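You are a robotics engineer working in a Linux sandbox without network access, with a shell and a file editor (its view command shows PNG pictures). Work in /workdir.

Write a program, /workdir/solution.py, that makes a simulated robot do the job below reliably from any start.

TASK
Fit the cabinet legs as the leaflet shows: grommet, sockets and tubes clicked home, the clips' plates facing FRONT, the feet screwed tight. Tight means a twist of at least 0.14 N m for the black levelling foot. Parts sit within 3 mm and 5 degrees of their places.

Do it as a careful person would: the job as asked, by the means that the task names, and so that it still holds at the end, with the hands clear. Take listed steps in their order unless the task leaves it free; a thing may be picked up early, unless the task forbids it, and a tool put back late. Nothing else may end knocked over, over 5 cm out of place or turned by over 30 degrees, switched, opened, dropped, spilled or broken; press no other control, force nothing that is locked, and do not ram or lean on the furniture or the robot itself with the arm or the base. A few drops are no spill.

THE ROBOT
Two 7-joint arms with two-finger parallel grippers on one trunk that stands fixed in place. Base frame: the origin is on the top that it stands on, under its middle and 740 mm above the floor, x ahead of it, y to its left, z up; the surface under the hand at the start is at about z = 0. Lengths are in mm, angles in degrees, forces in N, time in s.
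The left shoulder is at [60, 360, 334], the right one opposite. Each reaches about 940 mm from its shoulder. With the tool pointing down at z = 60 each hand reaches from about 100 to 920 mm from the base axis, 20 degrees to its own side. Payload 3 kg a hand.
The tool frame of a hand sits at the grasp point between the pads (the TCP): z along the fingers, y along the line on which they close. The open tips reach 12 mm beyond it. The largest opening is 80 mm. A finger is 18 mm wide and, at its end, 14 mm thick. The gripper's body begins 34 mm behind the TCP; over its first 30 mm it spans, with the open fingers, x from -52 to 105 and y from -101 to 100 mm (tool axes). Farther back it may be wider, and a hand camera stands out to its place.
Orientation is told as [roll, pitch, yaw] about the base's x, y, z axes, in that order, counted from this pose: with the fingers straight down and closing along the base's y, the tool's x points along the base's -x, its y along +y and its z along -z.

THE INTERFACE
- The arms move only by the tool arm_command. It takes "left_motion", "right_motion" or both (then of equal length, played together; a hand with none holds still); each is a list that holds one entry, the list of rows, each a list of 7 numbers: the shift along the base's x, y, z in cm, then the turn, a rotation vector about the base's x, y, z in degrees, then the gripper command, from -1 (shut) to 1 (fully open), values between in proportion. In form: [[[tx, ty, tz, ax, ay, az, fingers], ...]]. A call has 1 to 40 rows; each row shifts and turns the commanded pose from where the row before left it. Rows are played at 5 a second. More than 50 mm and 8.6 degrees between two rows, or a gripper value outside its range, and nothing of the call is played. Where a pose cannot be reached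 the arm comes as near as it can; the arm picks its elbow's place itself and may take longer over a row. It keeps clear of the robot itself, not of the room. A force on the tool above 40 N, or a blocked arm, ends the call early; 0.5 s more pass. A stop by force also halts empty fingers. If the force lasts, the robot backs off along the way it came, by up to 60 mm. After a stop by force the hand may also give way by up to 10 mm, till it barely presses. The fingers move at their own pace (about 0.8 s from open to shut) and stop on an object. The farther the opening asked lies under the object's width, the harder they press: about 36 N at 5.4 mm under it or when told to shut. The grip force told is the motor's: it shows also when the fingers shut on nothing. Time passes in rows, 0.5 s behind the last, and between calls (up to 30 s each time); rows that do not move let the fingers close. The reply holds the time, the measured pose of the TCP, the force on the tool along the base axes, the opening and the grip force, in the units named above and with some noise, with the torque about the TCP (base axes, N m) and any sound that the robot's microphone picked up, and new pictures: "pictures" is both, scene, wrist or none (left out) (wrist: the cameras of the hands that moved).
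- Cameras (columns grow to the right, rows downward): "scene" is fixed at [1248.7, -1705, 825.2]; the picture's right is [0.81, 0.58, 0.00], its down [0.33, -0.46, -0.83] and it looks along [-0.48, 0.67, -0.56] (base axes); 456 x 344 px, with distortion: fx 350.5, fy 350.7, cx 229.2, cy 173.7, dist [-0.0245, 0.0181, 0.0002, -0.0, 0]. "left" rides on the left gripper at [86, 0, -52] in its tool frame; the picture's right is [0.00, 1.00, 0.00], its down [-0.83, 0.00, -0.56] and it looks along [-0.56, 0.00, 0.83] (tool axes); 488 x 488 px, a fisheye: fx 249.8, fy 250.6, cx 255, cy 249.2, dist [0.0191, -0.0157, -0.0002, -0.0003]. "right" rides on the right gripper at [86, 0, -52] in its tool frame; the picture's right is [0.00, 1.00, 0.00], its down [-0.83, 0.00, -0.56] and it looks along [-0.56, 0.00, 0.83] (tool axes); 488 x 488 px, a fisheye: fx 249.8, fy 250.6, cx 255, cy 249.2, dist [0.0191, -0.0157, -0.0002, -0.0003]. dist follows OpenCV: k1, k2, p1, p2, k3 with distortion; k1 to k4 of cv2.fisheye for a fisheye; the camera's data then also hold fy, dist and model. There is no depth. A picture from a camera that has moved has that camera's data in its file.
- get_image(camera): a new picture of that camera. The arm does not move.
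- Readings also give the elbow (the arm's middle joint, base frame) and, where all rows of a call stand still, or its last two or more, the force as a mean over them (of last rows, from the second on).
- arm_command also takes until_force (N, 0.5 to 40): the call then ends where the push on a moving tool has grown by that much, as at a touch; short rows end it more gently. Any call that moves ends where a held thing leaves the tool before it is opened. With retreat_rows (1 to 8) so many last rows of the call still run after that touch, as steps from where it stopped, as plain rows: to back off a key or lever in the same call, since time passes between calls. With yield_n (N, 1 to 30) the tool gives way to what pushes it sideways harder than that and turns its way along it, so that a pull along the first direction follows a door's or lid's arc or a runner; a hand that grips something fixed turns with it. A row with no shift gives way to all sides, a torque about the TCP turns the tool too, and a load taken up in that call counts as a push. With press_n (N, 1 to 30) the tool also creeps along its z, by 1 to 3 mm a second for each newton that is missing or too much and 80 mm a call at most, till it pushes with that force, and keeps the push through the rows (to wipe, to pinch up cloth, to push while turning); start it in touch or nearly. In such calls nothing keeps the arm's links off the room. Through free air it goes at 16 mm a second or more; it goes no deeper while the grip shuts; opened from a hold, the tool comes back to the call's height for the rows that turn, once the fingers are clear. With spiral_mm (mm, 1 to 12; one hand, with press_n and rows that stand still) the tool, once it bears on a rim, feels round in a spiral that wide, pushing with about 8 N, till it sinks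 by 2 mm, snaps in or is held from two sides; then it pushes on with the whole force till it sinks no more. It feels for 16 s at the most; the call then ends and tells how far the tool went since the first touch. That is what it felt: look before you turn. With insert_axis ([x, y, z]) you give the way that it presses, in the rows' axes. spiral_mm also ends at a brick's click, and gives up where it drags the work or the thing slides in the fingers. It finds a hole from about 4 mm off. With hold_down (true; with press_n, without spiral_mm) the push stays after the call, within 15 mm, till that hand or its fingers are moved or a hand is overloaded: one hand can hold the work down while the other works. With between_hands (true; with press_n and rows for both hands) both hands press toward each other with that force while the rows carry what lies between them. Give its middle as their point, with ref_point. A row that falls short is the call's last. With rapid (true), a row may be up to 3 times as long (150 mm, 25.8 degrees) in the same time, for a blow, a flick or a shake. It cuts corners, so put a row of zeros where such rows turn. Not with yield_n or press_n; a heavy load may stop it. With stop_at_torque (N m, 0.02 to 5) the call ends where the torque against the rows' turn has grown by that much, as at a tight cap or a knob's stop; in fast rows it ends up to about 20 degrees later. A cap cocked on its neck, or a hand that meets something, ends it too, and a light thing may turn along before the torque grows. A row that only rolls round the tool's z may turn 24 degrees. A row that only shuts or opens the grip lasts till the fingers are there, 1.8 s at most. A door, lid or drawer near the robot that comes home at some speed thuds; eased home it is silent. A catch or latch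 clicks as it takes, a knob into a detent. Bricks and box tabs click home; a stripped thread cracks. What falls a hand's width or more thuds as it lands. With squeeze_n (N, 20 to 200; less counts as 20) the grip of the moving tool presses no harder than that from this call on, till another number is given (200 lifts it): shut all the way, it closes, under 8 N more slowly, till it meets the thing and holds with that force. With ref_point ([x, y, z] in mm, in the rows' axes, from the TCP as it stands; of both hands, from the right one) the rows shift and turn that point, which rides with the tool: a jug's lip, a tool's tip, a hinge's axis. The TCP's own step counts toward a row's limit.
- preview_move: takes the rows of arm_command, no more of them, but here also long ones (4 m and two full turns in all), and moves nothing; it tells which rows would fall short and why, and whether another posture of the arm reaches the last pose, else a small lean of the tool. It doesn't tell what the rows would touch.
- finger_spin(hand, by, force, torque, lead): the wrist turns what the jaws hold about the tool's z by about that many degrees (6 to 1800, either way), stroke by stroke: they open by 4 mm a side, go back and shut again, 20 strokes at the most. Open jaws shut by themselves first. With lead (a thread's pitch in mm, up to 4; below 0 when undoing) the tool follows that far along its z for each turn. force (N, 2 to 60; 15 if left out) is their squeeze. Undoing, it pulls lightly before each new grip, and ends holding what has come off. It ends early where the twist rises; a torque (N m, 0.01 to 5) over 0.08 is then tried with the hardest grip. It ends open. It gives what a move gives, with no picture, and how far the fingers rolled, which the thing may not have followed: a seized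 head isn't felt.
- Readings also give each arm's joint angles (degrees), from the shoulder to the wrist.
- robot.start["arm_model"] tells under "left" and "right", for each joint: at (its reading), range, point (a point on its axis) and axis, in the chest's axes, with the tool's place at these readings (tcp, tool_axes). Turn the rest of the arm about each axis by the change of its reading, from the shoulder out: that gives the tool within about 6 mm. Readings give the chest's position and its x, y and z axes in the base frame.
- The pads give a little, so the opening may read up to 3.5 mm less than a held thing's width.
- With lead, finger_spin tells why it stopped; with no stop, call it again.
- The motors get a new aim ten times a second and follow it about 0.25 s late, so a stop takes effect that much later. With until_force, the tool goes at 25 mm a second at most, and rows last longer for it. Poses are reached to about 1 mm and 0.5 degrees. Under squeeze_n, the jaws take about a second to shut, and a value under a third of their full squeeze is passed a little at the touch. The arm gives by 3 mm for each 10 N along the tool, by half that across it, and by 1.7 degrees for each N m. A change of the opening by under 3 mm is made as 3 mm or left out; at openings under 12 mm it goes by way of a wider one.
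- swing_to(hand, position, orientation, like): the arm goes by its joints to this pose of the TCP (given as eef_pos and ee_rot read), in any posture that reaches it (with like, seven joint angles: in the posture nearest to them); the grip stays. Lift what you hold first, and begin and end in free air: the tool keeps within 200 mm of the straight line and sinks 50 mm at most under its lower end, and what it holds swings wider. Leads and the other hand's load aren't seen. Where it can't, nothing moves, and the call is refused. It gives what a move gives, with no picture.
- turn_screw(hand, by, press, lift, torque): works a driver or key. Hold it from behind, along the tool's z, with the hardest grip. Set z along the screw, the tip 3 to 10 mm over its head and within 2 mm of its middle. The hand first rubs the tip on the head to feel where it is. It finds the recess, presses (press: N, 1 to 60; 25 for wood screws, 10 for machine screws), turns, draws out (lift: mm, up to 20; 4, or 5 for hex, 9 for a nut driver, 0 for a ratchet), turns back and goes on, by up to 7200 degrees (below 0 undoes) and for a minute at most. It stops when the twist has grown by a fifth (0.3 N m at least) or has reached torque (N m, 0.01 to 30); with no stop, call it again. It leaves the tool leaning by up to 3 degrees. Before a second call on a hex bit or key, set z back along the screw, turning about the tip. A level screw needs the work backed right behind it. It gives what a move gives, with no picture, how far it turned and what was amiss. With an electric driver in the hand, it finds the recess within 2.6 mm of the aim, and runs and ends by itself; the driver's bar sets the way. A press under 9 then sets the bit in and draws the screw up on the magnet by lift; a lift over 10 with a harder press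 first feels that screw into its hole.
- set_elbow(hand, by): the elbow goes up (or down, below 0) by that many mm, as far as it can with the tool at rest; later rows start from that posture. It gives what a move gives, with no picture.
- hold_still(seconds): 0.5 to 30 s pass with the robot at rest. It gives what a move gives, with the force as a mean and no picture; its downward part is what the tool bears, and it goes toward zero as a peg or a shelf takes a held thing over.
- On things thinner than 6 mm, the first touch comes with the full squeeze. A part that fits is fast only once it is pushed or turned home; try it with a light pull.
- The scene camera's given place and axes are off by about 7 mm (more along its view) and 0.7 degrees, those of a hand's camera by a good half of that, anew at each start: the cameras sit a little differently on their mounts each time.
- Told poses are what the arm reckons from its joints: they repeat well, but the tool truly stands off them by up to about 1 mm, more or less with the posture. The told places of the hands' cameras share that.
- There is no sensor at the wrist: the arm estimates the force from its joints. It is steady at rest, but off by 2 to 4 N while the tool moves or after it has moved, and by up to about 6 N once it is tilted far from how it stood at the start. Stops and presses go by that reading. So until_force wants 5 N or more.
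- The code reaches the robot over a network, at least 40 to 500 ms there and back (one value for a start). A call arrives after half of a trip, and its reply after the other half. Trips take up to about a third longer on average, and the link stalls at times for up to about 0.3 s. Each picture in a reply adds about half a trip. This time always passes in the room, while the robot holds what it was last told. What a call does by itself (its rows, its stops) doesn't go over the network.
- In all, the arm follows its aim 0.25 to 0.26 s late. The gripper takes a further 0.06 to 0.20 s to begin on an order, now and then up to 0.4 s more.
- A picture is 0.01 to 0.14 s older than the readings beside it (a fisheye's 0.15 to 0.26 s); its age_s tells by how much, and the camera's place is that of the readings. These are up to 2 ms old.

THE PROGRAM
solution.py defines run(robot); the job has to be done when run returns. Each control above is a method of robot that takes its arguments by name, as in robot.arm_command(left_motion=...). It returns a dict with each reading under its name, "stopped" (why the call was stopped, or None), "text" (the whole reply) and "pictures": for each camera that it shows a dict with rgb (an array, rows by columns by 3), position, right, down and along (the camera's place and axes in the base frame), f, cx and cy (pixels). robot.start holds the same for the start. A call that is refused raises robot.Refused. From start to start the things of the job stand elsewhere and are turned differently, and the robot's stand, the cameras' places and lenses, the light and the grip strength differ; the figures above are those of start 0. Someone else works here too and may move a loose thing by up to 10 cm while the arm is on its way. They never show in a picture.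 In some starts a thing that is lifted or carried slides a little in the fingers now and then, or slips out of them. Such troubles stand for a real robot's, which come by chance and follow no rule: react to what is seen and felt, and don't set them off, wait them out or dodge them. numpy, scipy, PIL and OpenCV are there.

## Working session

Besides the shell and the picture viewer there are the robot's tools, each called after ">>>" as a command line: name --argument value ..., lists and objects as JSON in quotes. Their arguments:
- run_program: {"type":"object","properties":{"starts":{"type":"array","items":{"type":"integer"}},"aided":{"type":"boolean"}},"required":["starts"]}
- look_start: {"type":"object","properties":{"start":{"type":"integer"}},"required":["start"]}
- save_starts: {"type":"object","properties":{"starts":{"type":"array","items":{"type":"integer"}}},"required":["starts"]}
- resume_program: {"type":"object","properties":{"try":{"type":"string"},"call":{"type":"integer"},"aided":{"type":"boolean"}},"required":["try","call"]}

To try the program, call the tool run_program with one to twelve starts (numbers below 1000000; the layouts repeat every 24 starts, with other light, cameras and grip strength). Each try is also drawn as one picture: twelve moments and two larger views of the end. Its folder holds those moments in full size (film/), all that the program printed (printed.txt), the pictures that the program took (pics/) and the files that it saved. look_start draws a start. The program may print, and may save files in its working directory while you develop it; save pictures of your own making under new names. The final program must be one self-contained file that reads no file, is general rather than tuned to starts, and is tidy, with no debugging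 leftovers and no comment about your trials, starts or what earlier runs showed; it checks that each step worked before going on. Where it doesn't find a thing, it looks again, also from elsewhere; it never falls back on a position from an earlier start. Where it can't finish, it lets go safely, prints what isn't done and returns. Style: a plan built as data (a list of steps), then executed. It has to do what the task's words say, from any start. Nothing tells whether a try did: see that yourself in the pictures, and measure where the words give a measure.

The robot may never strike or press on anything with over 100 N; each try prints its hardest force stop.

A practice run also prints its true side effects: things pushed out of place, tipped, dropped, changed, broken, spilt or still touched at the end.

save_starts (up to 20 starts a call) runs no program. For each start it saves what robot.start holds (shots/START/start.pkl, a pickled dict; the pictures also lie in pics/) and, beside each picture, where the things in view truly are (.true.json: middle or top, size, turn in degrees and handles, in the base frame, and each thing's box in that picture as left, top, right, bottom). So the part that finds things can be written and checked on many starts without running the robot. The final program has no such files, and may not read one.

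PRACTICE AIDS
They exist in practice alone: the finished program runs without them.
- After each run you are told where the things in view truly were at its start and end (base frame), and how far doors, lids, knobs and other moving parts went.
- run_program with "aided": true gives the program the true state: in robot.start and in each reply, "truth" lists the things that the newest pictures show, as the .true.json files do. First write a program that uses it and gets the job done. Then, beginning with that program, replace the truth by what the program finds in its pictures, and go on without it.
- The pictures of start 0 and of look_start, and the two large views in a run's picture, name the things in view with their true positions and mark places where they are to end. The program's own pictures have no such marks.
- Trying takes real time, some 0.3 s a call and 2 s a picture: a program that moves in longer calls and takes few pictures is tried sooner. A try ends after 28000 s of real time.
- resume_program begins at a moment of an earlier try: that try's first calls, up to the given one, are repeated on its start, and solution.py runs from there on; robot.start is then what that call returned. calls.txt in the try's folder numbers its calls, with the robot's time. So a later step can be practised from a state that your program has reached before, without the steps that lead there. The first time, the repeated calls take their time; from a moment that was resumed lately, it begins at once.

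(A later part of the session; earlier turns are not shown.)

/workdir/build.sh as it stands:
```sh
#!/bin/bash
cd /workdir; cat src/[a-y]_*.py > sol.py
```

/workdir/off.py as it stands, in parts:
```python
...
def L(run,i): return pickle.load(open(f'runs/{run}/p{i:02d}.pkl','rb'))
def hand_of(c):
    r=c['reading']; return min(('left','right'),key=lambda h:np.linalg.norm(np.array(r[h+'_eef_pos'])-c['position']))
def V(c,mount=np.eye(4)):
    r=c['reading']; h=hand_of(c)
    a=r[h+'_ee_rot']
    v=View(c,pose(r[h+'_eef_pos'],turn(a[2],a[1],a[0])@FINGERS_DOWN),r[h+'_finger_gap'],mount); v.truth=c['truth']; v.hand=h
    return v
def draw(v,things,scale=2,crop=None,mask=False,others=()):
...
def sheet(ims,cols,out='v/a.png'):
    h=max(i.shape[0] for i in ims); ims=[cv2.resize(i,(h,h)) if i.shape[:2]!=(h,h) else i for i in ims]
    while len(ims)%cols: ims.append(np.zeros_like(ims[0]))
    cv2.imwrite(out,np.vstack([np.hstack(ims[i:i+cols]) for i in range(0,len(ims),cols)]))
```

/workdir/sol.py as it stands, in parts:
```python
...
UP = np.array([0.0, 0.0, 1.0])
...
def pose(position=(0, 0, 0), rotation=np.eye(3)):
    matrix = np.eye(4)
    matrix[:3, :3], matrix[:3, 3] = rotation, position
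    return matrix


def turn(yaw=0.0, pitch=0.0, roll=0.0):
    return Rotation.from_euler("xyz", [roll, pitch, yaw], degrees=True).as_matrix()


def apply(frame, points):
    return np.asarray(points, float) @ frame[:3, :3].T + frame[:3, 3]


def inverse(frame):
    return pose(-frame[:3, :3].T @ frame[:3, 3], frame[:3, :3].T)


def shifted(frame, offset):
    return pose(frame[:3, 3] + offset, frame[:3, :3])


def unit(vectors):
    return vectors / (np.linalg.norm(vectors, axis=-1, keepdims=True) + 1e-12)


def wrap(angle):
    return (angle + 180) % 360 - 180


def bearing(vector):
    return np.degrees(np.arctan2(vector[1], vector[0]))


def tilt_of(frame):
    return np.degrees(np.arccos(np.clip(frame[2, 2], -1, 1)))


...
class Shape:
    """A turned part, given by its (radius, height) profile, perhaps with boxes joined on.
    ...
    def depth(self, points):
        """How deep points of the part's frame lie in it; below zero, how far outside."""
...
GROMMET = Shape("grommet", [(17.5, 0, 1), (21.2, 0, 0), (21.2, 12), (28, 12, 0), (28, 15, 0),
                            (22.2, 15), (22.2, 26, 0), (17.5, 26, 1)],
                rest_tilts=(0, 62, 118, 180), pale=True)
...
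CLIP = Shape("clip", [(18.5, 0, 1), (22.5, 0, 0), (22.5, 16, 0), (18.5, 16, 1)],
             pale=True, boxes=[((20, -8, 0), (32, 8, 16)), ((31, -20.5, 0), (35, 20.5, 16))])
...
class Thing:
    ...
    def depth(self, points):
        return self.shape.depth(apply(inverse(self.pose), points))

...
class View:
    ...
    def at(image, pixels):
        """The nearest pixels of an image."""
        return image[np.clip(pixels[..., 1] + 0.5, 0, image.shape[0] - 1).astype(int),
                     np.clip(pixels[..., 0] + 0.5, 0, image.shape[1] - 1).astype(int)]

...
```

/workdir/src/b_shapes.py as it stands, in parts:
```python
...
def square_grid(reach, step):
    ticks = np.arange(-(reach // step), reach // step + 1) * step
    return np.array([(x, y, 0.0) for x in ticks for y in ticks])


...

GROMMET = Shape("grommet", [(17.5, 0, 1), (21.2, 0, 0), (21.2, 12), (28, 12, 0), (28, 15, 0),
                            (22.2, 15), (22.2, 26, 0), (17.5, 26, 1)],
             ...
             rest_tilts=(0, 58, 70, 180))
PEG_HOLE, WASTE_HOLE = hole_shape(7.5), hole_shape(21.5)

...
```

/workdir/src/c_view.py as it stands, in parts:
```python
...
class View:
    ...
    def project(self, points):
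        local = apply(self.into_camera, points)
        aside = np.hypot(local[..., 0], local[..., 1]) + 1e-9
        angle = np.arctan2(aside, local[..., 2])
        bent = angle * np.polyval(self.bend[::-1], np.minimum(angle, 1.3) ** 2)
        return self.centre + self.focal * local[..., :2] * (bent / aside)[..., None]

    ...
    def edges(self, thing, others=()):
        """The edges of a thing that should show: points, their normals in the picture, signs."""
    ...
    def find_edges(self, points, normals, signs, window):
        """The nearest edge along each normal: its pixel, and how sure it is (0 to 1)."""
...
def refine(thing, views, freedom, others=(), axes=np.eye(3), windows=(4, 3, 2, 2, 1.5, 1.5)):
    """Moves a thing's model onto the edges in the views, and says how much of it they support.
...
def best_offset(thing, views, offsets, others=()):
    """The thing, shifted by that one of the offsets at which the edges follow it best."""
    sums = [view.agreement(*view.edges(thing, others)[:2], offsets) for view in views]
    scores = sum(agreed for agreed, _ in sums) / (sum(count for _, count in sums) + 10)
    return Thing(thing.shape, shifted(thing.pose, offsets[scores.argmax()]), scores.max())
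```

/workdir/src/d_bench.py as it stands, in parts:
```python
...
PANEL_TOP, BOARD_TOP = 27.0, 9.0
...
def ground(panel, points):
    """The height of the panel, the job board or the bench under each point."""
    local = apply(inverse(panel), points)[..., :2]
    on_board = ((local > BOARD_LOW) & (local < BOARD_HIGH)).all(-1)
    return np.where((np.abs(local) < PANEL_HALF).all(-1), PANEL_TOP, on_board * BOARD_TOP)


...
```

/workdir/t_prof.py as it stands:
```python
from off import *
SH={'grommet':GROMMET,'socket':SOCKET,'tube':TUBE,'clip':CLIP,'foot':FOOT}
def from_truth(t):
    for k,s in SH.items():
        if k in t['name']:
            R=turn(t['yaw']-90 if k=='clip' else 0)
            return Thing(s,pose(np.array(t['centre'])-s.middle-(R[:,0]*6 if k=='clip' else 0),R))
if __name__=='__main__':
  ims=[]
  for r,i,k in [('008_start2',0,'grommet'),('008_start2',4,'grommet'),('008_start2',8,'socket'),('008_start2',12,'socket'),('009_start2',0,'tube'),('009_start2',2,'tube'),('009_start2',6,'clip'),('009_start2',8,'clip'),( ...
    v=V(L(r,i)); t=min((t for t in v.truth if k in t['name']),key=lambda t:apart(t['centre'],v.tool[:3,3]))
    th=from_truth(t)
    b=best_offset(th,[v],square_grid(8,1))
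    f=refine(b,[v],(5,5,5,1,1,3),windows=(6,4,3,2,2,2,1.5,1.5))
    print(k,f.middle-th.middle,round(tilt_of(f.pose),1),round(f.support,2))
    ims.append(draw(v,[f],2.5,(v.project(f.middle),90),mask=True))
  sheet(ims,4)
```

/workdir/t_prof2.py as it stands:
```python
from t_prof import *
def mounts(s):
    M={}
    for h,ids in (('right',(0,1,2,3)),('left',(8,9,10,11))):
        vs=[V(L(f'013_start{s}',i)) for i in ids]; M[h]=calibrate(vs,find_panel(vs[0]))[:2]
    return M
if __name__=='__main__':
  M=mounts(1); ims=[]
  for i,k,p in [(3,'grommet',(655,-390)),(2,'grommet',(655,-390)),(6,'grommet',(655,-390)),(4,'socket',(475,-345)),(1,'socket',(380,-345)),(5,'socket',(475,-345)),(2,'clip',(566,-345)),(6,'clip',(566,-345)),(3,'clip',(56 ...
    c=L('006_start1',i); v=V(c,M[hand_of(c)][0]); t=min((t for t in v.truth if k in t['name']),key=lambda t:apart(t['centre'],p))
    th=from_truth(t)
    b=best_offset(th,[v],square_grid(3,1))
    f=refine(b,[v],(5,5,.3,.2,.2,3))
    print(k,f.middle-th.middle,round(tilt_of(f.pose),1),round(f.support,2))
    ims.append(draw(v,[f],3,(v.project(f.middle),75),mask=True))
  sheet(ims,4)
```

View /workdir/v/a.png

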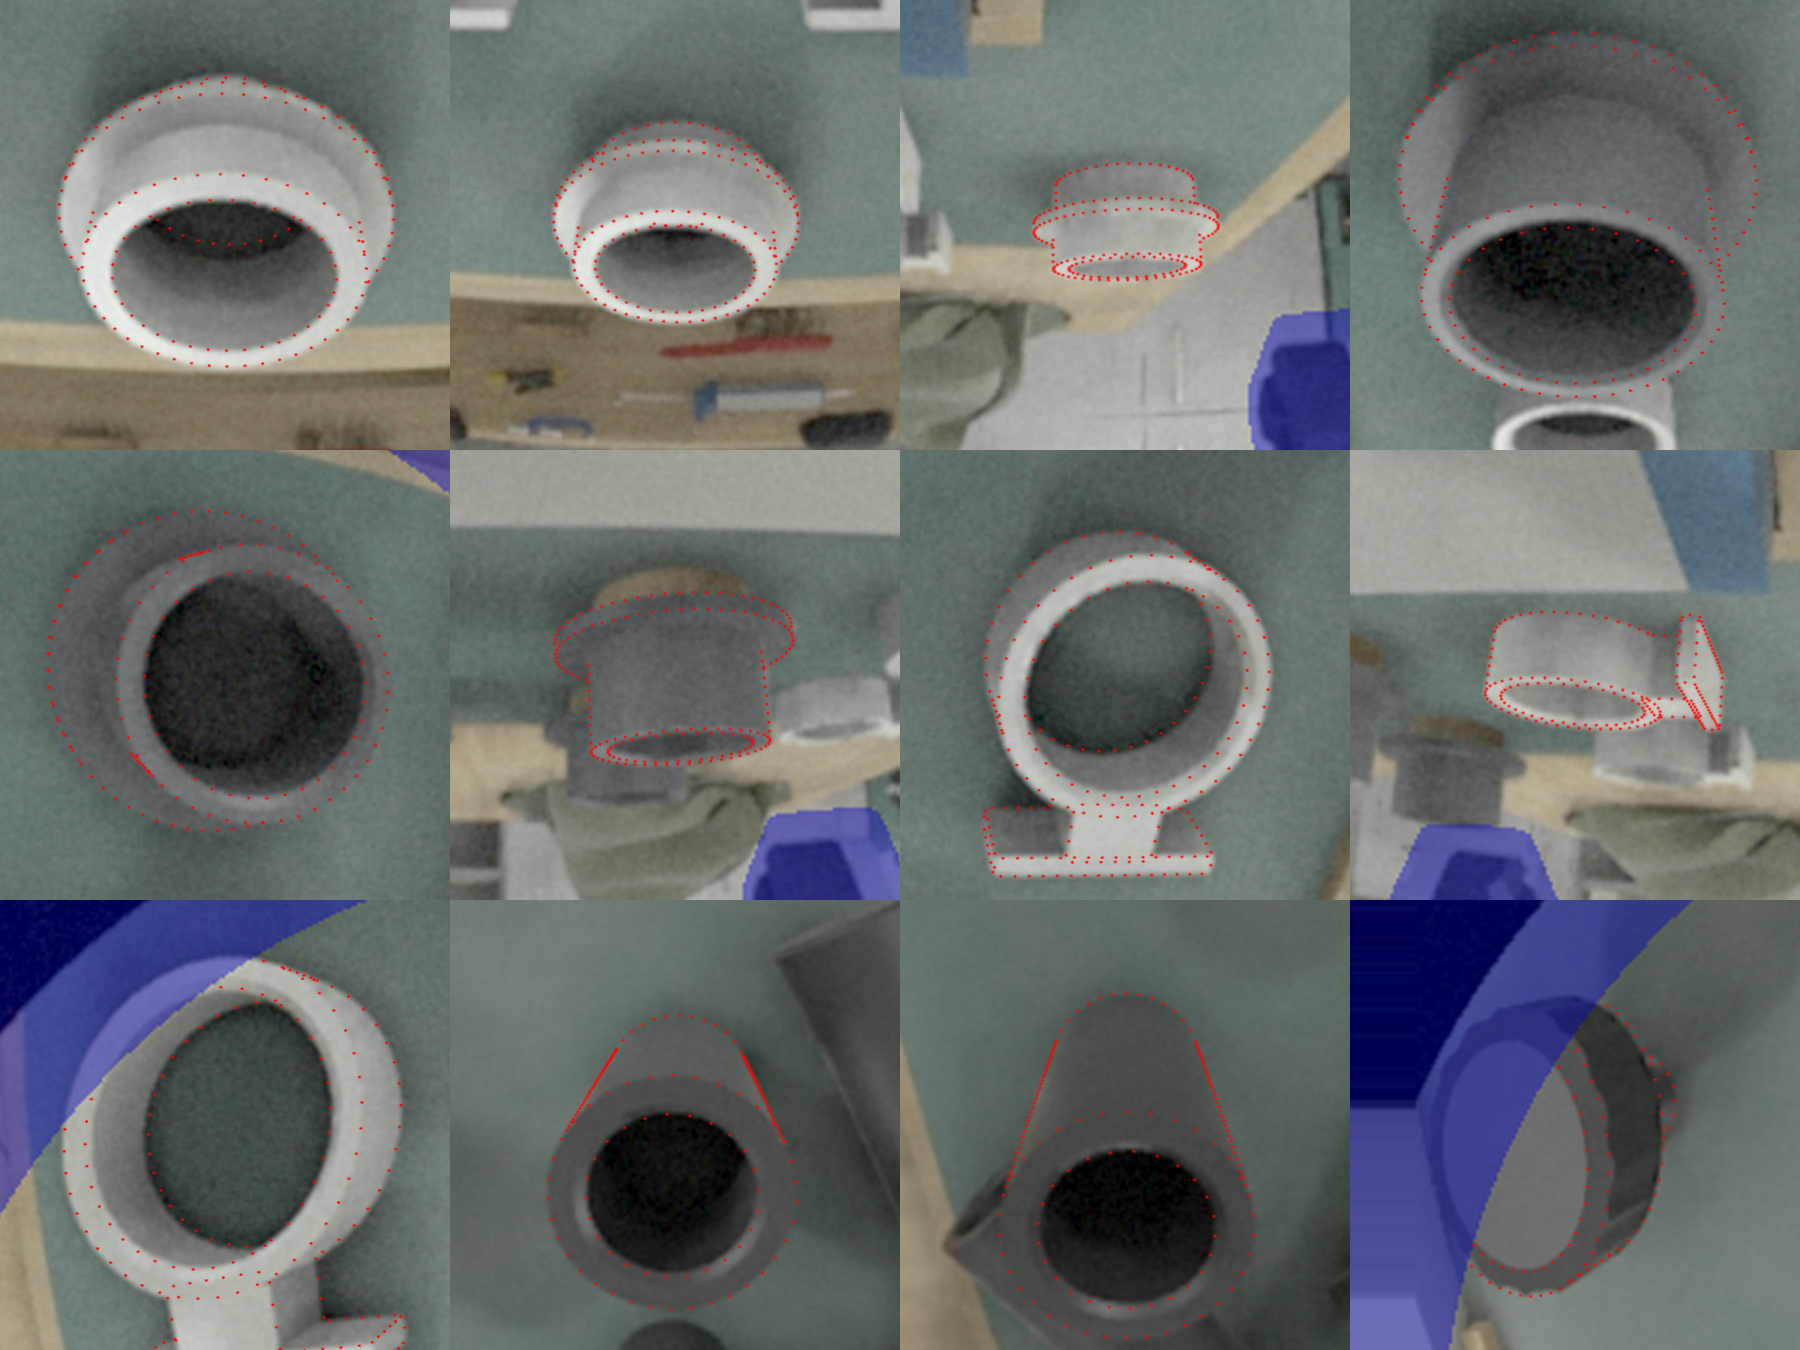

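```bash
cd /workdir; cat > t_dims.py <<'E'
from t_prof2 import *
import sys
def fitdims(name,prof,groups,boxes=(),fixed=(),iters=5):
    prof=[list(p) for p in prof]
    for it in range(iters):
        S=Shape(name,[tuple(p) for p in prof],boxes=boxes)
        A={i:[np.eye(2)*2.,np.zeros(2),0,0] for i,p in enumerate(prof) if len(p)==3}; sup=[]
        for g in groups:
            vs,fr=g[0],g[2]
            f=refine(Thing(S,g[1]),vs,fr,windows=(3,2,1.5,1.5) if it==0 else (1.5,1.5)); g[1]=f.pose; sup.append(f.support)
            for v in vs:
                P,N,Sg=v.edges(f)
                if not len(P): continue
                W=3 if it<2 else 2
                fo,su=v.find_edges(P,N,Sg,W); px=v.project(P); mis=((fo-px)*N).sum(1)
                loc=apply(inverse(f.pose),P); r=np.hypot(loc[:,0],loc[:,1]); rad=unit(loc*(1,1,0))@f.pose[:3,:3].T
                J=np.stack([((v.project(P+.1*d)-px)*N).sum(1)*10 for d in (rad,f.pose[:3,2])],1); w=su/(1+(mis/(0.4*W))**2)
                for i in A:
                    m=(abs(r-prof[i][0])<1e-3)&(abs(loc[:,2]-prof[i][1])<1e-3)
                    A[i][0]+=J[m].T@(J[m]*w[m,None]); A[i][1]+=J[m].T@(w[m]*mis[m]); A[i][2]+=m.sum(); A[i][3]+=(su*np.exp(-.5*(mis/.9)**2))[m].sum()
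        for i in A:
            d=np.linalg.solve(A[i][0],A[i][1]); prof[i][0]+=d[0]; prof[i][1]+=d[1]*(i not in fixed)
    print(name,'support',np.mean(sup).round(2),[(round(float(prof[i][0]),1),round(float(prof[i][1]),1),int(A[i][2]),round(float(A[i][3]/max(1,A[i][2])),2)) for i in A])
if __name__=='__main__':
  M=mounts(1)
  vs=[V(c,M[hand_of(c)][0]) for c in (L('006_start1',i) for i in range(15))]
  T={(t['name'],tuple(t['centre'])):t for v in vs for t in v.truth}.values()
  def groups(k):
    G=[]
    for t in T:
        if k in t['name'] and t['tilt']<3:
            th=from_truth(t); w=[v for v in vs if np.linalg.norm(v.eye-th.middle)<240 and v.at(v.clear,v.project(th.skin)).mean()>.9]
            if len(w)>1: G.append([w,th.pose,(3,3,.5,.1,.1,2)])
    return G
  fitdims('grommet',[(18.5,0,1),(21.2,0,0),(21.2,12,0),(28,12,0),(28,15,0),(22.2,15,0),(22.2,26,0),(17.5,26,1)],groups('grommet'),fixed=(6,))
  fitdims('socket',[(0,0),(7,0),(7,9),(31,9,0),(31,12,0),(22.5,13,0),(22.5,38,0),(20,38,1),(18.3,36,1),(18.3,13),(0,13)],groups('socket'),fixed=(6,))
  fitdims('tube',[(0,0),(18,0,0),(18,88,0),(13.7,88,1),(12.2,86.5,1),(12.2,60),(0,60)],groups('tube'),fixed=(2,))
  fitdims('clip',[(18.5,0,1),(22.5,0,0),(22.5,16,0),(19.5,16,1),(18.4,15,1)],groups('clip'),CLIP.boxes,fixed=(2,))
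  fitdims('foot',[(0,0),(11,0,0),(11,18,0),(27,26,0),(27,42,0),(22,42,-1),(0,42)],groups('foot'),fixed=(5,))
E
python3 t_dims.py; python3 - <<'E'
import sys; sys.path.insert(0,'/workdir')
from off import *
print({t['name']:t['size'] for i in (0,4,12) for t in L('013_start1',i)['truth']})
E
```

```text
grommet support 0.72 [(19.6, 1.9, 20, 0.59), (22.0, 0.4, 55, 0.82), (21.2, 12.0, 0, 0.0), (28.1, 11.8, 75, 0.79), (28.2, 14.9, 111, 0.61), (22.6, 15.2, 66, 0.49), (22.7, 26.0, 135, 0.75), (17.4, 26.0, 102, 0.88)]
socket support 0.53 [(30.9, 9.8, 287, 0.46), (31.3, 12.0, 635, 0.33), (22.4, 14.0, 249, 0.52), (22.5, 38.0, 608, 0.59), (18.9, 38.2, 532, 0.41), (18.1, 36.4, 416, 0.83)]
tube support 0.62 [(18.0, 1.6, 128, 0.66), (18.0, 88.0, 303, 0.64), (13.1, 87.8, 222, 0.45), (12.2, 86.4, 187, 0.73)]
clip support 0.69 [(18.5, 1.2, 90, 0.93), (22.8, 0.4, 135, 0.75), (22.9, 16.0, 298, 0.73), (19.0, 16.4, 252, 0.37), (18.3, 14.5, 192, 0.89)]
foot support nan [(11.0, 0.0, 0, 0.0), (11.0, 18.0, 0, 0.0), (27.0, 26.0, 0, 0.0), (27.0, 42.0, 0, 0.0), (22.0, 42.0, 0, 0.0)]
numpy/_core/fromnumeric.py:3860: RuntimeWarning: Mean of empty slice.
  return _methods._mean(a, axis=axis, dtype=dtype,
numpy/_core/_methods.py:144: RuntimeWarning: invalid value encountered in scalar divide
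  ret = ret.dtype.type(ret / rcount)
Traceback (most recent call last):
  File "<stdin>", line 3, in <module>
KeyError: 'size'
```

```bash
cd /workdir; python3 - <<'E'
import re
s=open('src/b_shapes.py').read()
a=s.index('GROMMET = Shape'); b=s.index('PEG_HOLE, WASTE_HOLE')
s=s[:a]+'''GROMMET = Shape("grommet", [(18.5, 0), (21.5, 0, 0), (21.5, 12), (28, 12, 0), (28, 15, 0), (22.5, 15),
                            (22.5, 26, 0), (17.5, 26, 1), (17.5, 14), (18.5, 1.5, 1)],
                rest_tilts=(0, 62, 118, 180), pale=True)
SOCKET = Shape("socket", [(0, 0), (7, 0), (7, 9), (31, 9, 0), (31, 12), (22.5, 14), (22.5, 38, 0),
                          (19.6, 38), (18.2, 36.4, 1), (18.2, 13), (0, 13)],
               rest_tilts=(0, 21, 109, 180))
TUBE = Shape("tube", [(0, 0), (16.8, 0), (18, 1.3, 0), (18, 88, 0), (13.6, 88), (12.2, 86.4, 1),
                      (12.2, 60), (0, 60)],
             rest_tilts=(0, 90, 180))
CLIP = Shape("clip", [(19.6, 0), (22.7, 0, 0), (22.7, 16, 0), (19.6, 16), (18.4, 14.6, 1), (18.4, 1.4, 1)],
             pale=True, boxes=[((20, -8, 0), (32, 8, 16)), ((31, -20.5, 0), (35, 20.5, 16))])
FOOT = Shape("foot", [(0, 0), (11, 0, 0), (11, 18), (27, 26, 0), (27, 42, 0), (22, 42, -1), (0, 42)],
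             rest_tilts=(0, 58, 70, 180))
'''+s[b:]
open('src/b_shapes.py','w').write(s)
E
./build.sh; cat > t_col.py <<'E'
from t_prof2 import *
ims=[]
for s in (1,4,6,9):
    M=mounts(s)
    for h,c0,i in (('right',0,5),('left',8,13)):
        m,P=M[h]; v0=V(L(f'013_start{s}',c0),m); v=V(L(f'013_start{s}',i),m)
        def col(v,pts): return np.median(v.at(v.rgb,v.project(apply(P,pts))),0)
        g=square_grid(80,8); pan=col(v0,g); mat=col(v0,g*(.3,3,0)+(180,0,-18)); wood=col(v0,g*(.1,3,0)+(-180,0,-27))
        print(s,h,pan,mat/pan,wood/pan)
        im=cv2.GaussianBlur(v.rgb,(0,0),1.5)/pan
        ch=(im[...,1]-im[...,0])/(im[...,1]+im[...,0]+.1); ch2=(im[...,2]-im[...,0])/(im[...,2]+im[...,0]+.1)
        ims.append(np.dstack([128+600*ch2,128+600*ch,255*im.mean(2)]).clip(0,255).astype('u1'))
sheet(ims,4)
E
python3 t_col.py
```

```text
1 right [129. 130. 118.] [0.54 0.65 0.66] [0.81 0.72 0.58]
1 left [136. 134. 122.] [0.55 0.67 0.67] [0.82 0.72 0.58]
4 right [111. 104.  92.] [0.58 0.7  0.7 ] [1.03 0.94 0.77]
4 left [122. 110.  93.] [0.58 0.71 0.71] [0.99 0.94 0.77]
6 right [117. 110.  98.] [0.5  0.63 0.62] [0.77 0.68 0.54]
6 left [91. 87. 81.] [0.49 0.62 0.62] [0.75 0.67 0.52]
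9 right [123. 118. 109.] [0.55 0.68 0.68] [0.71 0.63 0.54]
9 left [124. 113. 103.] [0.56 0.68 0.68] [0.7  0.61 0.5 ]
```

View /workdir/v/a.png

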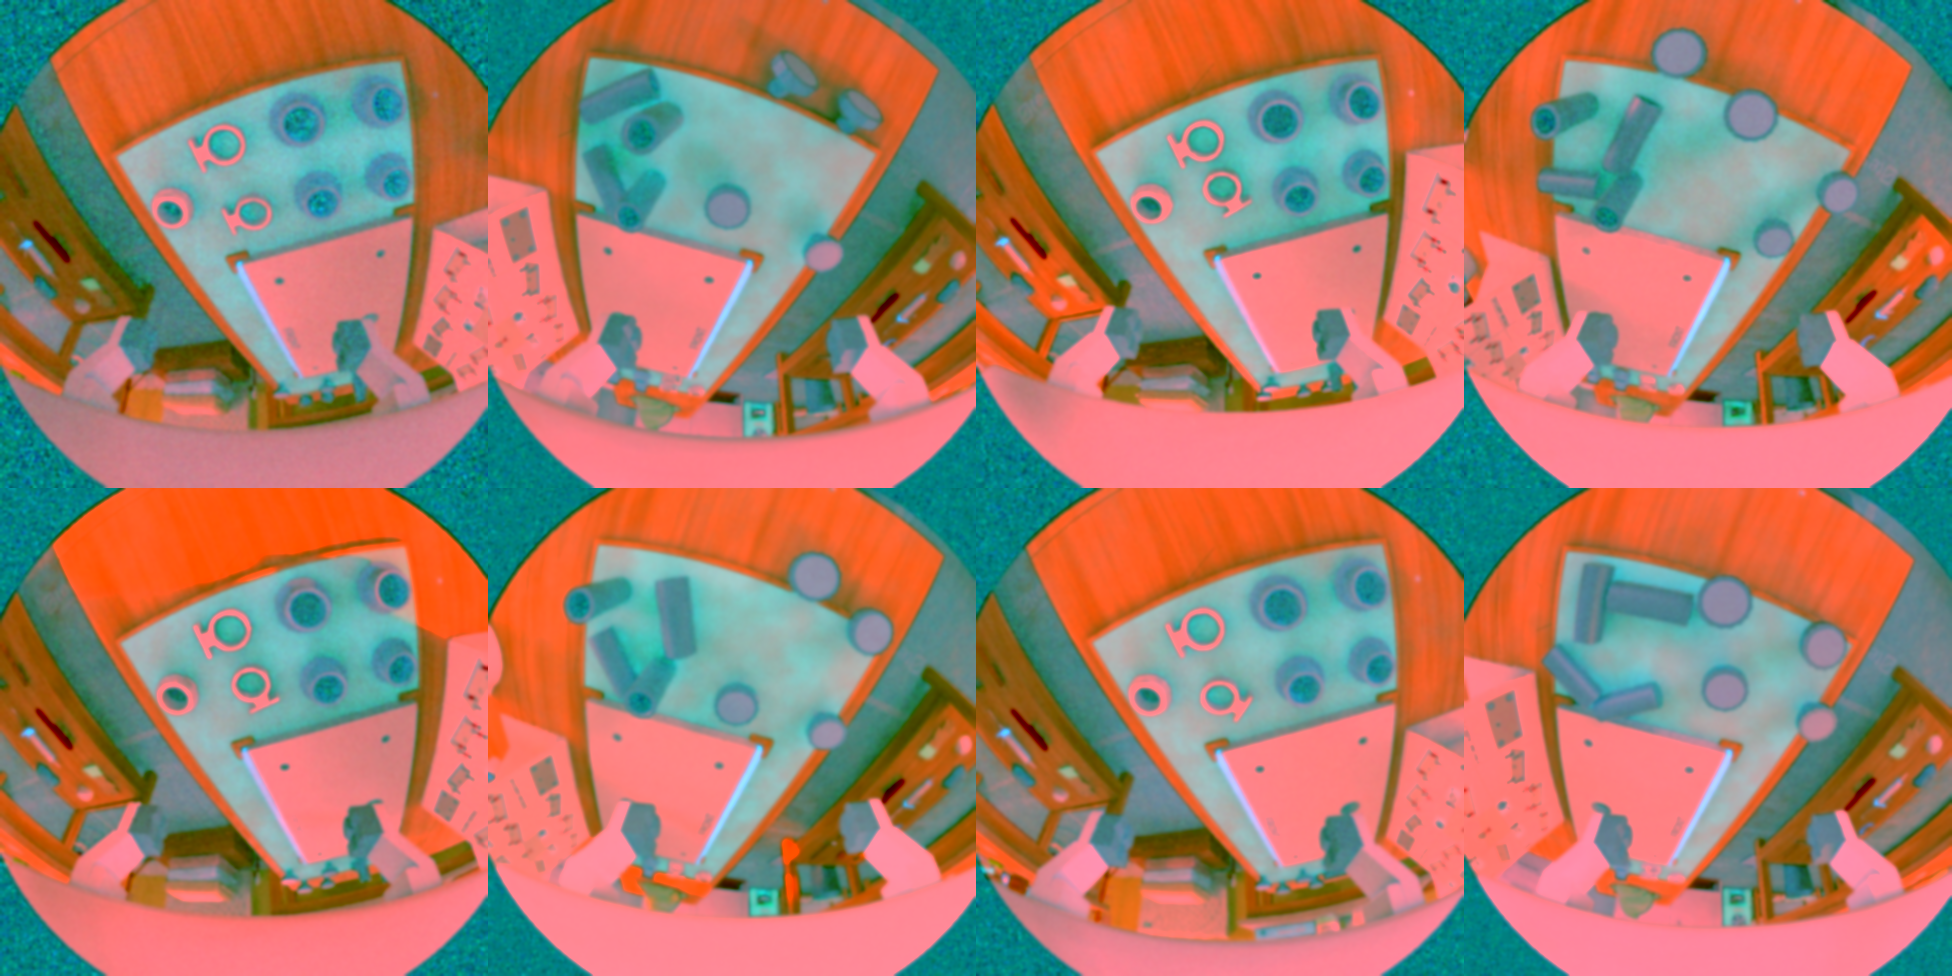

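```bash
cd /workdir; cat >> src/d_bench.py <<'E'

def panel_colour(view, panel):
    return np.median(view.at(view.rgb, view.project(apply(panel, square_grid(40, 4)))), 0)


def likeness(view, white, pale):
    """For each pixel, how much its colour is that of a white part, or of a dark one (0 to 1)."""
    red, green, blue = np.moveaxis(cv2.GaussianBlur(view.rgb, (0, 0), 1.3) / white, 2, 0)
    light = (red + green + blue) / 3
    greenness = (green - (red + blue) / 2) / (light + 0.05)
    warmth = (red - blue) / (2 * light + 0.1)
    mat = view.clear & (greenness > 0.07) & (warmth < -0.04)
    light = light / (np.median(light[mat]) if mat.sum() > 2000 else 0.6)
    grey = np.clip((0.075 - greenness) / 0.04, 0, 1) * np.clip((0.11 - warmth) / 0.05, 0, 1)
    return grey * np.clip((light - 0.7) / 0.3 if pale else (1.5 - light) / 0.3, 0, 1)


def rested(thing, panel):
    """The thing, set exactly level and on the ground if it nearly is."""
    tilt = tilt_of(thing.pose)
    level = 90 * round(tilt / 90)
    if abs(tilt - level) > 9 or level not in thing.shape.rest_tilts:
        return thing
    heading = thing.pose[:3, 2] if level == 90 else thing.pose[:3, 0] * np.sign(thing.pose[2, 2])
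    rotation = turn(bearing(heading), level)
    levelled = Thing(thing.shape, pose(thing.middle - rotation @ thing.shape.middle, rotation), thing.support)
    drops = levelled.skin[:, 2].min() - np.array([0, BOARD_TOP, PANEL_TOP])
    drop = drops[np.abs(drops).argmin()]
    if abs(drop) < 4:
        levelled.pose = shifted(levelled.pose, -drop * UP)
    return levelled


def overlap(first, second):
    """Whether two things would have to lie in one another."""
    if np.linalg.norm(first.middle - second.middle) < 24:
        return True
    return any(np.mean(a.depth(b.skin) > 1.5) > 0.04 for a, b in ((first, second), (second, first)))


def candidates(shape, views, white, panel, centre, reach):
    """Rough poses of a shape, resting near the centre, that suit the colours and edges seen."""
    cell, border = 4.0, 14
    count = int(reach / cell) + border
    ticks = np.arange(-count, count + 1) * cell
    voxels = np.stack(np.meshgrid(ticks + centre[0], ticks + centre[1], np.arange(31) * cell, indexing="ij"), -1)
    alike, seen = 0.0, 0.0
    for view in views:
        pixels = view.project(voxels)
        clear = view.at(view.clear, pixels)
        alike, seen = alike + view.at(likeness(view, white, shape.pale), pixels) * clear, seen + clear
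    alike = alike / np.maximum(seen, min(2, len(views)))
    heights = ground(panel, voxels[:, :, 0])
    near = cv2.dilate(alike[:, :, 2:].max(2).astype(np.float32), np.ones((9, 9))) > 0.7
    spots = np.argwhere(near[border:-border, border:-border]) + border
    core = shape.middle + (shape.skin - shape.middle) * 0.87
    core = core[np.linspace(0, len(core) - 1, 29).astype(int)]
    found = []
    for tilt in shape.rest_tilts:
        for yaw in range(0, 360, 12) if tilt % 180 or shape.boxes else (0,):
            rotation = turn(yaw, tilt)
            skin, inner = ((points - shape.middle) @ rotation.T for points in (shape.skin, core))
            low = skin[np.argsort(skin[:, 2])[:60:2]]
            under = spots[:, None] + np.round(low[:, :2] / cell).astype(int)
            lift = (heights[under[..., 0], under[..., 1]] - low[:, 2]).max(1)
            index = np.round(np.column_stack([spots, lift / cell])[:, None] + inner / cell).astype(int)
            filled = alike[index[..., 0], index[..., 1], np.clip(index[..., 2], 0, 30)].mean(1)
            keep = filled > (0.55 if shape.pale else 0.7)
            middles = voxels[spots[keep, 0], spots[keep, 1], 0] + lift[keep, None] * UP
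            patches = np.floor(middles[:, :2] / 40)
            for patch in np.unique(patches, axis=0):
                within = middles[(patches == patch).all(1)]
                start = Thing(shape, pose(within.mean(0) - rotation @ shape.middle, rotation))
                found.append(best_offset(start, views, within - within.mean(0)))
    return sorted(found, key=lambda thing: -thing.support)


def search(shapes, views, white, panel, centre, reach, known):
    """The loose parts of these shapes near the centre, other than the known ones."""
    fitted = []
    for shape in shapes:
        tried = []
        for rough in candidates(shape, views, white, panel, centre, reach):
            if rough.support < 0.15 or len(tried) == 30:
                break
            if any(overlap(rough, thing) for thing in known):
                continue
            if sum(np.linalg.norm(rough.middle - other.middle) < 20 for other in tried) < 4:
                tried.append(rough)
                fitted.append(refine(rough, views, (4, 4, 3, 6, 6, 6)))
    found = []
    while fitted:
        best = max(fitted, key=lambda thing: thing.support)
        fitted.remove(best)
        best = refine(best, views, (2, 2, 2, 3, 3, 3), known + found, windows=(2, 1.5))
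        if best.support < 0.2:
            break
        found.append(rested(best, panel))
        fitted = [thing for thing in fitted if not overlap(thing, best)]
    return found

E
./build.sh; cat > t_search.py <<'E'
from t_prof2 import *
import sys
def short(t): return t['name'].split()[-1]
def report(found,views):
    T={(short(t),tuple(t['centre'])):t for v in views for t in v.truth}
    for f in found:
        C=[t for (n,c),t in T.items() if n==f.shape.name]
        t=min(C,key=lambda t:np.linalg.norm(t['centre']-f.middle)) if C else None
        mid=f.middle+(f.pose[:3,0]*6 if f.shape is CLIP else 0)
        print(f"   {f.shape.name:7s} {f.support:.2f}",np.round(f.middle),'tilt',round(tilt_of(f.pose)),'err',np.round(mid-t['centre'],1) if t else None,t['tilt'] if t else '', round(wrap(bearing(f.pose[:3,0])+90-t['yaw'])) if f.shape is CLIP and t else '')
if __name__=='__main__':
  ims=[]
  for s in (1,4,6,9):
    M=mounts(s)
    for h,c0,ids,sg,shapes in (('right',0,(4,5,6,7),-1,(GROMMET,SOCKET,CLIP)),('left',8,(12,13,14,15),1,(TUBE,FOOT))):
        m,P=M[h]; white=panel_colour(V(L(f'013_start{s}',c0),m),P); vs=[V(L(f'013_start{s}',i),m) for i in ids]
        t=time.time(); F=search(shapes,vs,white,P,apply(P,(40,sg*380,0)),220,[])
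        print(s,h,round(time.time()-t,1)); report(F,vs)
        ims.append(draw(vs[1],F,1,others=F))
  sheet(ims,4)
E
python3 t_search.py
```

```text
1 right 25.8
   grommet 0.77 [ 653. -390.   22.] tilt 0 err [-1.5 -0.2  0. ] 0 
   socket  0.69 [ 379. -440.   28.] tilt 0 err [-1.3  0.4 -1. ] 0 
   clip    0.69 [ 559. -440.   17.] tilt 0 err [-1.1  0.3  0. ] 0 0
   clip    0.67 [ 559. -345.   17.] tilt 0 err [-0.9  0.1  0. ] 0 -1
   socket  0.66 [ 474. -440.   28.] tilt 0 err [-1.   0.1 -1. ] 0 
   socket  0.62 [ 475. -344.   28.] tilt 0 err [-0.5  0.5 -1. ] 0 
   socket  0.62 [ 379. -344.   28.] tilt 0 err [-1.   0.7 -1. ] 0 
   socket  0.39 [ 739. -192.   22.] tilt 117 err [263.7 152.9  -7.3] 0 
   socket  0.39 [ 737. -581.   25.] tilt 116 err [ 262.5 -141.    -4.5] 0 
   socket  0.39 [ 738. -238.   24.] tilt 115 err [263.1 106.8  -4.8] 0 
   socket  0.34 [ 736. -549.   27.] tilt 115 err [ 261.3 -109.    -2.1] 0 
   socket  0.32 [ 736. -328.   28.] tilt 114 err [260.7  17.5  -0.8] 0 
   grommet 0.30 [ 357. -198.   48.] tilt 59 err [-297.8  192.4   26. ] 0 
   socket  0.32 [ 735. -371.   28.] tilt 114 err [260.4 -26.1  -0.8] 0 
   grommet 0.28 [ 362. -244.   55.] tilt 59 err [-292.8  145.6   33.1] 0 
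   grommet 0.25 [ 564. -286.   55.] tilt 117 err [-90.9 104.2  33. ] 0 
   grommet 0.24 [ 485. -268.   48.] tilt 117 err [-169.9  121.6   26.2] 0 
   grommet 0.24 [ 529. -270.   50.] tilt 117 err [-125.7  120.4   28.4] 0 
1 left 9.9
   tube    0.69 [450. 350.  53.] tilt 0 err [-0.1 -0.1 -0. ] 0 
   foot    0.68 [547. 280.  30.] tilt 0 err [-0.2  0.6 -0. ] 0 
   tube    0.66 [450. 265.  53.] tilt 0 err [-0.5 -0.  -0. ] 0 
   foot    0.65 [687. 258.  30.] tilt 0 err [-0.5 -0.1  0. ] 0 
   foot    0.60 [556. 430.  21.] tilt 62 err [-0.1  0.4  0.6] 60 
   foot    0.59 [640. 428.  20.] tilt 62 err [-0.6  0.1  0.4] 61 
   tube    0.59 [391. 363.  27.] tilt 90 err [-0.6 -1.   0. ] 90 
   tube    0.57 [392. 260.  27.] tilt 90 err [0.1 0.5 0. ] 90 
   tube    0.52 [742. 317.  14.] tilt 90 err [291.9 -32.6 -39.4] 0 
   tube    0.47 [741. 376.  18.] tilt 90 err [291.2  26.4 -35. ] 0 
   tube    0.49 [741. 129.  18.] tilt 90 err [ 290.9 -135.8  -35. ] 0 
   tube    0.45 [742. 477.  14.] tilt 90 err [292.  127.2 -39.3] 0 
   tube    0.43 [741. 438.  18.] tilt 90 err [291.4  88.5 -35. ] 0 
   tube    0.34 [742. 519.  18.] tilt 90 err [291.9 168.9 -35. ] 0 
   tube    0.55 [743. 195.  12.] tilt 90 err [293.  -70.  -40.7] 0 
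   foot    0.32 [419. 221.  31.] tilt 59 err [-127.9  -57.9    1.1] 0 
4 right 29.3
   grommet 0.83 [ 654. -340.   22.] tilt 0 err [-1.  -0.3  0. ] 0 
   clip    0.77 [ 560. -326.   17.] tilt 0 err [-1.2 -0.2  0. ] 0 0
   clip    0.77 [ 559. -390.   17.] tilt 0 err [-0.7 -0.   0. ] 0 0
   socket  0.75 [ 379. -295.   28.] tilt 0 err [-0.8  0.4 -1. ] 0 
   socket  0.74 [ 474. -390.   28.] tilt 0 err [-0.9 -0.1 -1. ] 0 
   socket  0.74 [ 474. -295.   28.] tilt 0 err [-0.8  0.2 -1. ] 0 
   socket  0.72 [ 379. -390.   28.] tilt 0 err [-0.9 -0.3 -1. ] 0 
   socket  0.43 [ 737. -539.   26.] tilt 115 err [ 262.  -148.8   -3.3] 0 
   socket  0.39 [ 738. -153.   23.] tilt 115 err [262.5 141.7  -5.6] 0 
   socket  0.38 [ 738. -199.   22.] tilt 115 err [263.4  96.2  -6.7] 0 
   socket  0.37 [ 738. -263.   25.] tilt 114 err [262.5  32.3  -4.2] 0 
   grommet 0.37 [ 302. -164.   26.] tilt 127 err [-353.2  176.4    3.8] 0 
   grommet 0.32 [ 299. -203.   23.] tilt 126 err [-356.4  136.7    0.9] 0 
   socket  0.32 [ 737. -321.   25.] tilt 114 err [262.1 -26.1  -4.2] 0 
   grommet 0.28 [ 297. -239.   23.] tilt 125 err [-357.6  101.3    1. ] 0 
   grommet 0.27 [ 357. -164.   50.] tilt 60 err [-297.6  175.8   28.3] 0 
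   grommet 0.27 [ 564. -235.   53.] tilt 116 err [-91.4 105.   31.5] 0 
   grommet 0.23 [ 475. -236.   54.] tilt 65 err [-180.4  104.1   31.9] 0 
   grommet 0.22 [ 502. -236.   54.] tilt 64 err [-152.5  104.1   31.9] 0 
4 left 9.7
   tube    0.72 [450. 315.  53.] tilt 0 err [ 0.2 -0.2 -0. ] 0 
   foot    0.68 [470. 479.  21.] tilt 0 err [-1.3 -1.1  0. ] 0 
   foot    0.68 [689. 405.  30.] tilt 0 err [-0.6  1.8 -0. ] 0 
   foot    0.67 [645. 315.  30.] tilt 0 err [0.3 1.9 0. ] 0 
   tube    0.67 [374. 399.  53.] tilt 0 err [-0.6 -1.   0. ] 0 
   foot    0.65 [556. 444.  30.] tilt 0 err [-1.2  0.8 -0. ] 0 
   tube    0.63 [443. 382.  27.] tilt 90 err [-1.1  1.   0. ] 90 
   tube    0.55 [371. 300.  27.] tilt 90 err [ 0.5 -0.9  0. ] 90 
   tube    0.53 [743. 345.  12.] tilt 90 err [292.8  30.1 -40.6] 0 
   tube    0.48 [742. 545.  10.] tilt 90 err [298.  163.6 -17.2] 90 
   tube    0.47 [742. 199.  18.] tilt 90 err [ 292.4 -115.6  -35. ] 0 
6 right 25.2
   grommet 0.82 [ 653. -239.   22.] tilt 0 err [-1.9  0.6  0. ] 0 
   clip    0.75 [ 561. -217.   17.] tilt 0 err [-1.2  0.6  0. ] 0 0
   clip    0.74 [ 559. -289.   17.] tilt 0 err [-1.2  1.   0. ] 0 0
   socket  0.70 [ 379. -194.   28.] tilt 0 err [-0.8  0.6 -1. ] 0 
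   socket  0.70 [ 474. -289.   28.] tilt 0 err [-0.9  0.9 -1. ] 0 
   socket  0.69 [ 474. -194.   28.] tilt 0 err [-0.8  0.8 -1. ] 0 
   socket  0.63 [ 379. -289.   28.] tilt 0 err [-1.   0.9 -1. ] 0 
   socket  0.40 [ 736. -430.   27.] tilt 115 err [ 260.9 -140.3   -2.5] 0 
   grommet 0.40 [ 325. -488.   23.] tilt 123 err [-330.4 -248.3    1.2] 0 
   socket  0.38 [739. -53.  20.] tilt 115 err [264.  141.8  -8.8] 0 
   socket  0.34 [ 737. -385.   25.] tilt 115 err [262.  -95.2  -4.3] 0 
   socket  0.33 [ 738. -150.   23.] tilt 115 err [262.6  44.6  -5.8] 0 
   socket  0.35 [ 737. -102.   24.] tilt 114 err [262.2  93.5  -4.9] 0 
   grommet 0.30 [ 390. -134.   54.] tilt 64 err [-265.   105.6   31.8] 0 
   socket  0.29 [ 736. -221.   26.] tilt 114 err [261.2 -25.5  -2.9] 0 
   grommet 0.29 [358. -55.  51.] tilt 59 err [-297.4  184.5   28.8] 0 
   grommet 0.25 [ 474. -135.   55.] tilt 117 err [-180.9  105.2   32.6] 0 
   clip    0.28 [ 376. -100.   35.] tilt 0 err [-190.7  112.3   18. ] 0 82
   grommet 0.22 [ 508. -135.   55.] tilt 117 err [-147.1  104.6   33.5] 0 
   grommet 0.24 [ 547. -135.   53.] tilt 116 err [-107.6  105.4   31.3] 0 
6 left 10.6
   tube    0.72 [449. 416.  53.] tilt 0 err [-0.5  1.1  0. ] 0 
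   tube    0.72 [374. 501.  53.] tilt 0 err [-0.9  0.7  0. ] 0 
   foot    0.72 [550. 415.  30.] tilt 0 err [-0.1  1.6  0. ] 0 
   foot    0.70 [573. 580.  21.] tilt 0 err [-0.8  0.8  0. ] 0 
   foot    0.69 [653. 555.  30.] tilt 0 err [-0.9  1.4  0. ] 0 
   foot    0.68 [674. 417.  30.] tilt 0 err [-0.1  1.5  0. ] 0 
   tube    0.63 [453. 490.  27.] tilt 90 err [-1.6  1.4  0. ] 90 
   tube    0.51 [744. 476.  11.] tilt 90 err [288.5 -12.9 -16.1] 90 
   tube    0.50 [744. 308.  11.] tilt 90 err [ 294.4 -106.6  -41.9] 0 
   tube    0.52 [744. 332.  11.] tilt 90 err [294.2 -82.5 -41.8] 0 
   tube    0.44 [742. 639.  12.] tilt 90 err [287.4 150.1 -15.3] 90 
   tube    0.45 [744. 265.  12.] tilt 90 err [ 294.2 -149.5  -40.9] 0 
   tube    0.41 [394. 417.  27.] tilt 90 err [4.7 2.3 0. ] 90 
9 right 23.9
   grommet 0.78 [ 656. -440.   22.] tilt 0 err [0.7 0.2 0. ] 0 
   socket  0.70 [ 381. -489.   28.] tilt 0 err [ 1.3  0.6 -1. ] 0 
   socket  0.69 [ 477. -490.   28.] tilt 0 err [ 1.6  0.2 -1. ] 0 
   clip    0.69 [ 561. -490.   17.] tilt 0 err [1.5 0.5 0. ] 0 0
   socket  0.67 [ 476. -395.   28.] tilt 0 err [ 1.3  0.4 -1. ] 0 
   socket  0.66 [ 381. -395.   28.] tilt 0 err [ 1.5  0.4 -1. ] 0 
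   clip    0.66 [ 575. -404.   17.] tilt 0 err [ 1.3 -0.3  0. ] 0 0
   grommet 0.42 [ 334. -689.   21.] tilt 124 err [-321.  -249.4   -0.7] 0 
   socket  0.37 [ 739. -268.   25.] tilt 115 err [264.4 127.4  -4.4] 0 
   socket  0.35 [ 740. -365.   25.] tilt 115 err [264.5  29.8  -4. ] 0 
   socket  0.35 [ 740. -614.   25.] tilt 116 err [ 264.9 -124.3   -3.9] 0 
   socket  0.35 [ 737. -307.   29.] tilt 114 err [261.9  88.4   0.3] 0 
   socket  0.33 [ 710. -263.   35.] tilt 111 err [234.9 131.7   6.4] 0 
   grommet 0.28 [ 362. -251.   53.] tilt 58 err [-293.5  189.1   30.6] 0 
   grommet 0.27 [ 394. -336.   56.] tilt 118 err [-260.8  104.1   33.5] 0 
   grommet 0.26 [ 566. -334.   52.] tilt 63 err [-89.3 106.1  29.6] 0 
   grommet 0.27 [ 360. -281.   51.] tilt 58 err [-294.6  158.8   28.7] 0 
   grommet 0.24 [ 525. -334.   53.] tilt 117 err [-129.7  106.2   30.7] 0 
   grommet 0.22 [ 421. -335.   55.] tilt 117 err [-233.9  104.6   32.6] 0 
9 left 12.9
   foot    0.73 [561. 249.  30.] tilt 0 err [0.  0.3 0. ] 0 
   foot    0.73 [642. 338.  30.] tilt 0 err [-0.5  0.3  0. ] 0 
   foot    0.71 [689. 246.  30.] tilt 0 err [ 0.3  0.1 -0. ] 0 
   foot    0.67 [526. 339.  30.] tilt 0 err [-0.7 -0.5  0. ] 0 
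   tube    0.62 [372. 198.  27.] tilt 90 err [ 0.7 -1.6  0. ] 90 
   tube    0.58 [454. 183.  27.] tilt 90 err [1.6 0.3 0. ] 90 
   tube    0.52 [454. 314.  27.] tilt 90 err [-0.8  0.1  0. ] 90 
   tube    0.50 [742. 466.  13.] tilt 90 err [286.8 151.5 -14.3] 90 
   tube    0.48 [743. 322.  12.] tilt 90 err [288.1   8.4 -15.4] 90 
   tube    0.47 [744.  63.  13.] tilt 90 err [ 291.8 -120.3  -13.9] 90 
   tube    0.44 [744. 162.  13.] tilt 90 err [291.7 -21.3 -14.4] 90 
   tube    0.43 [388. 300.  27.] tilt 90 err [-0.7  0.1  0. ] 90 
```

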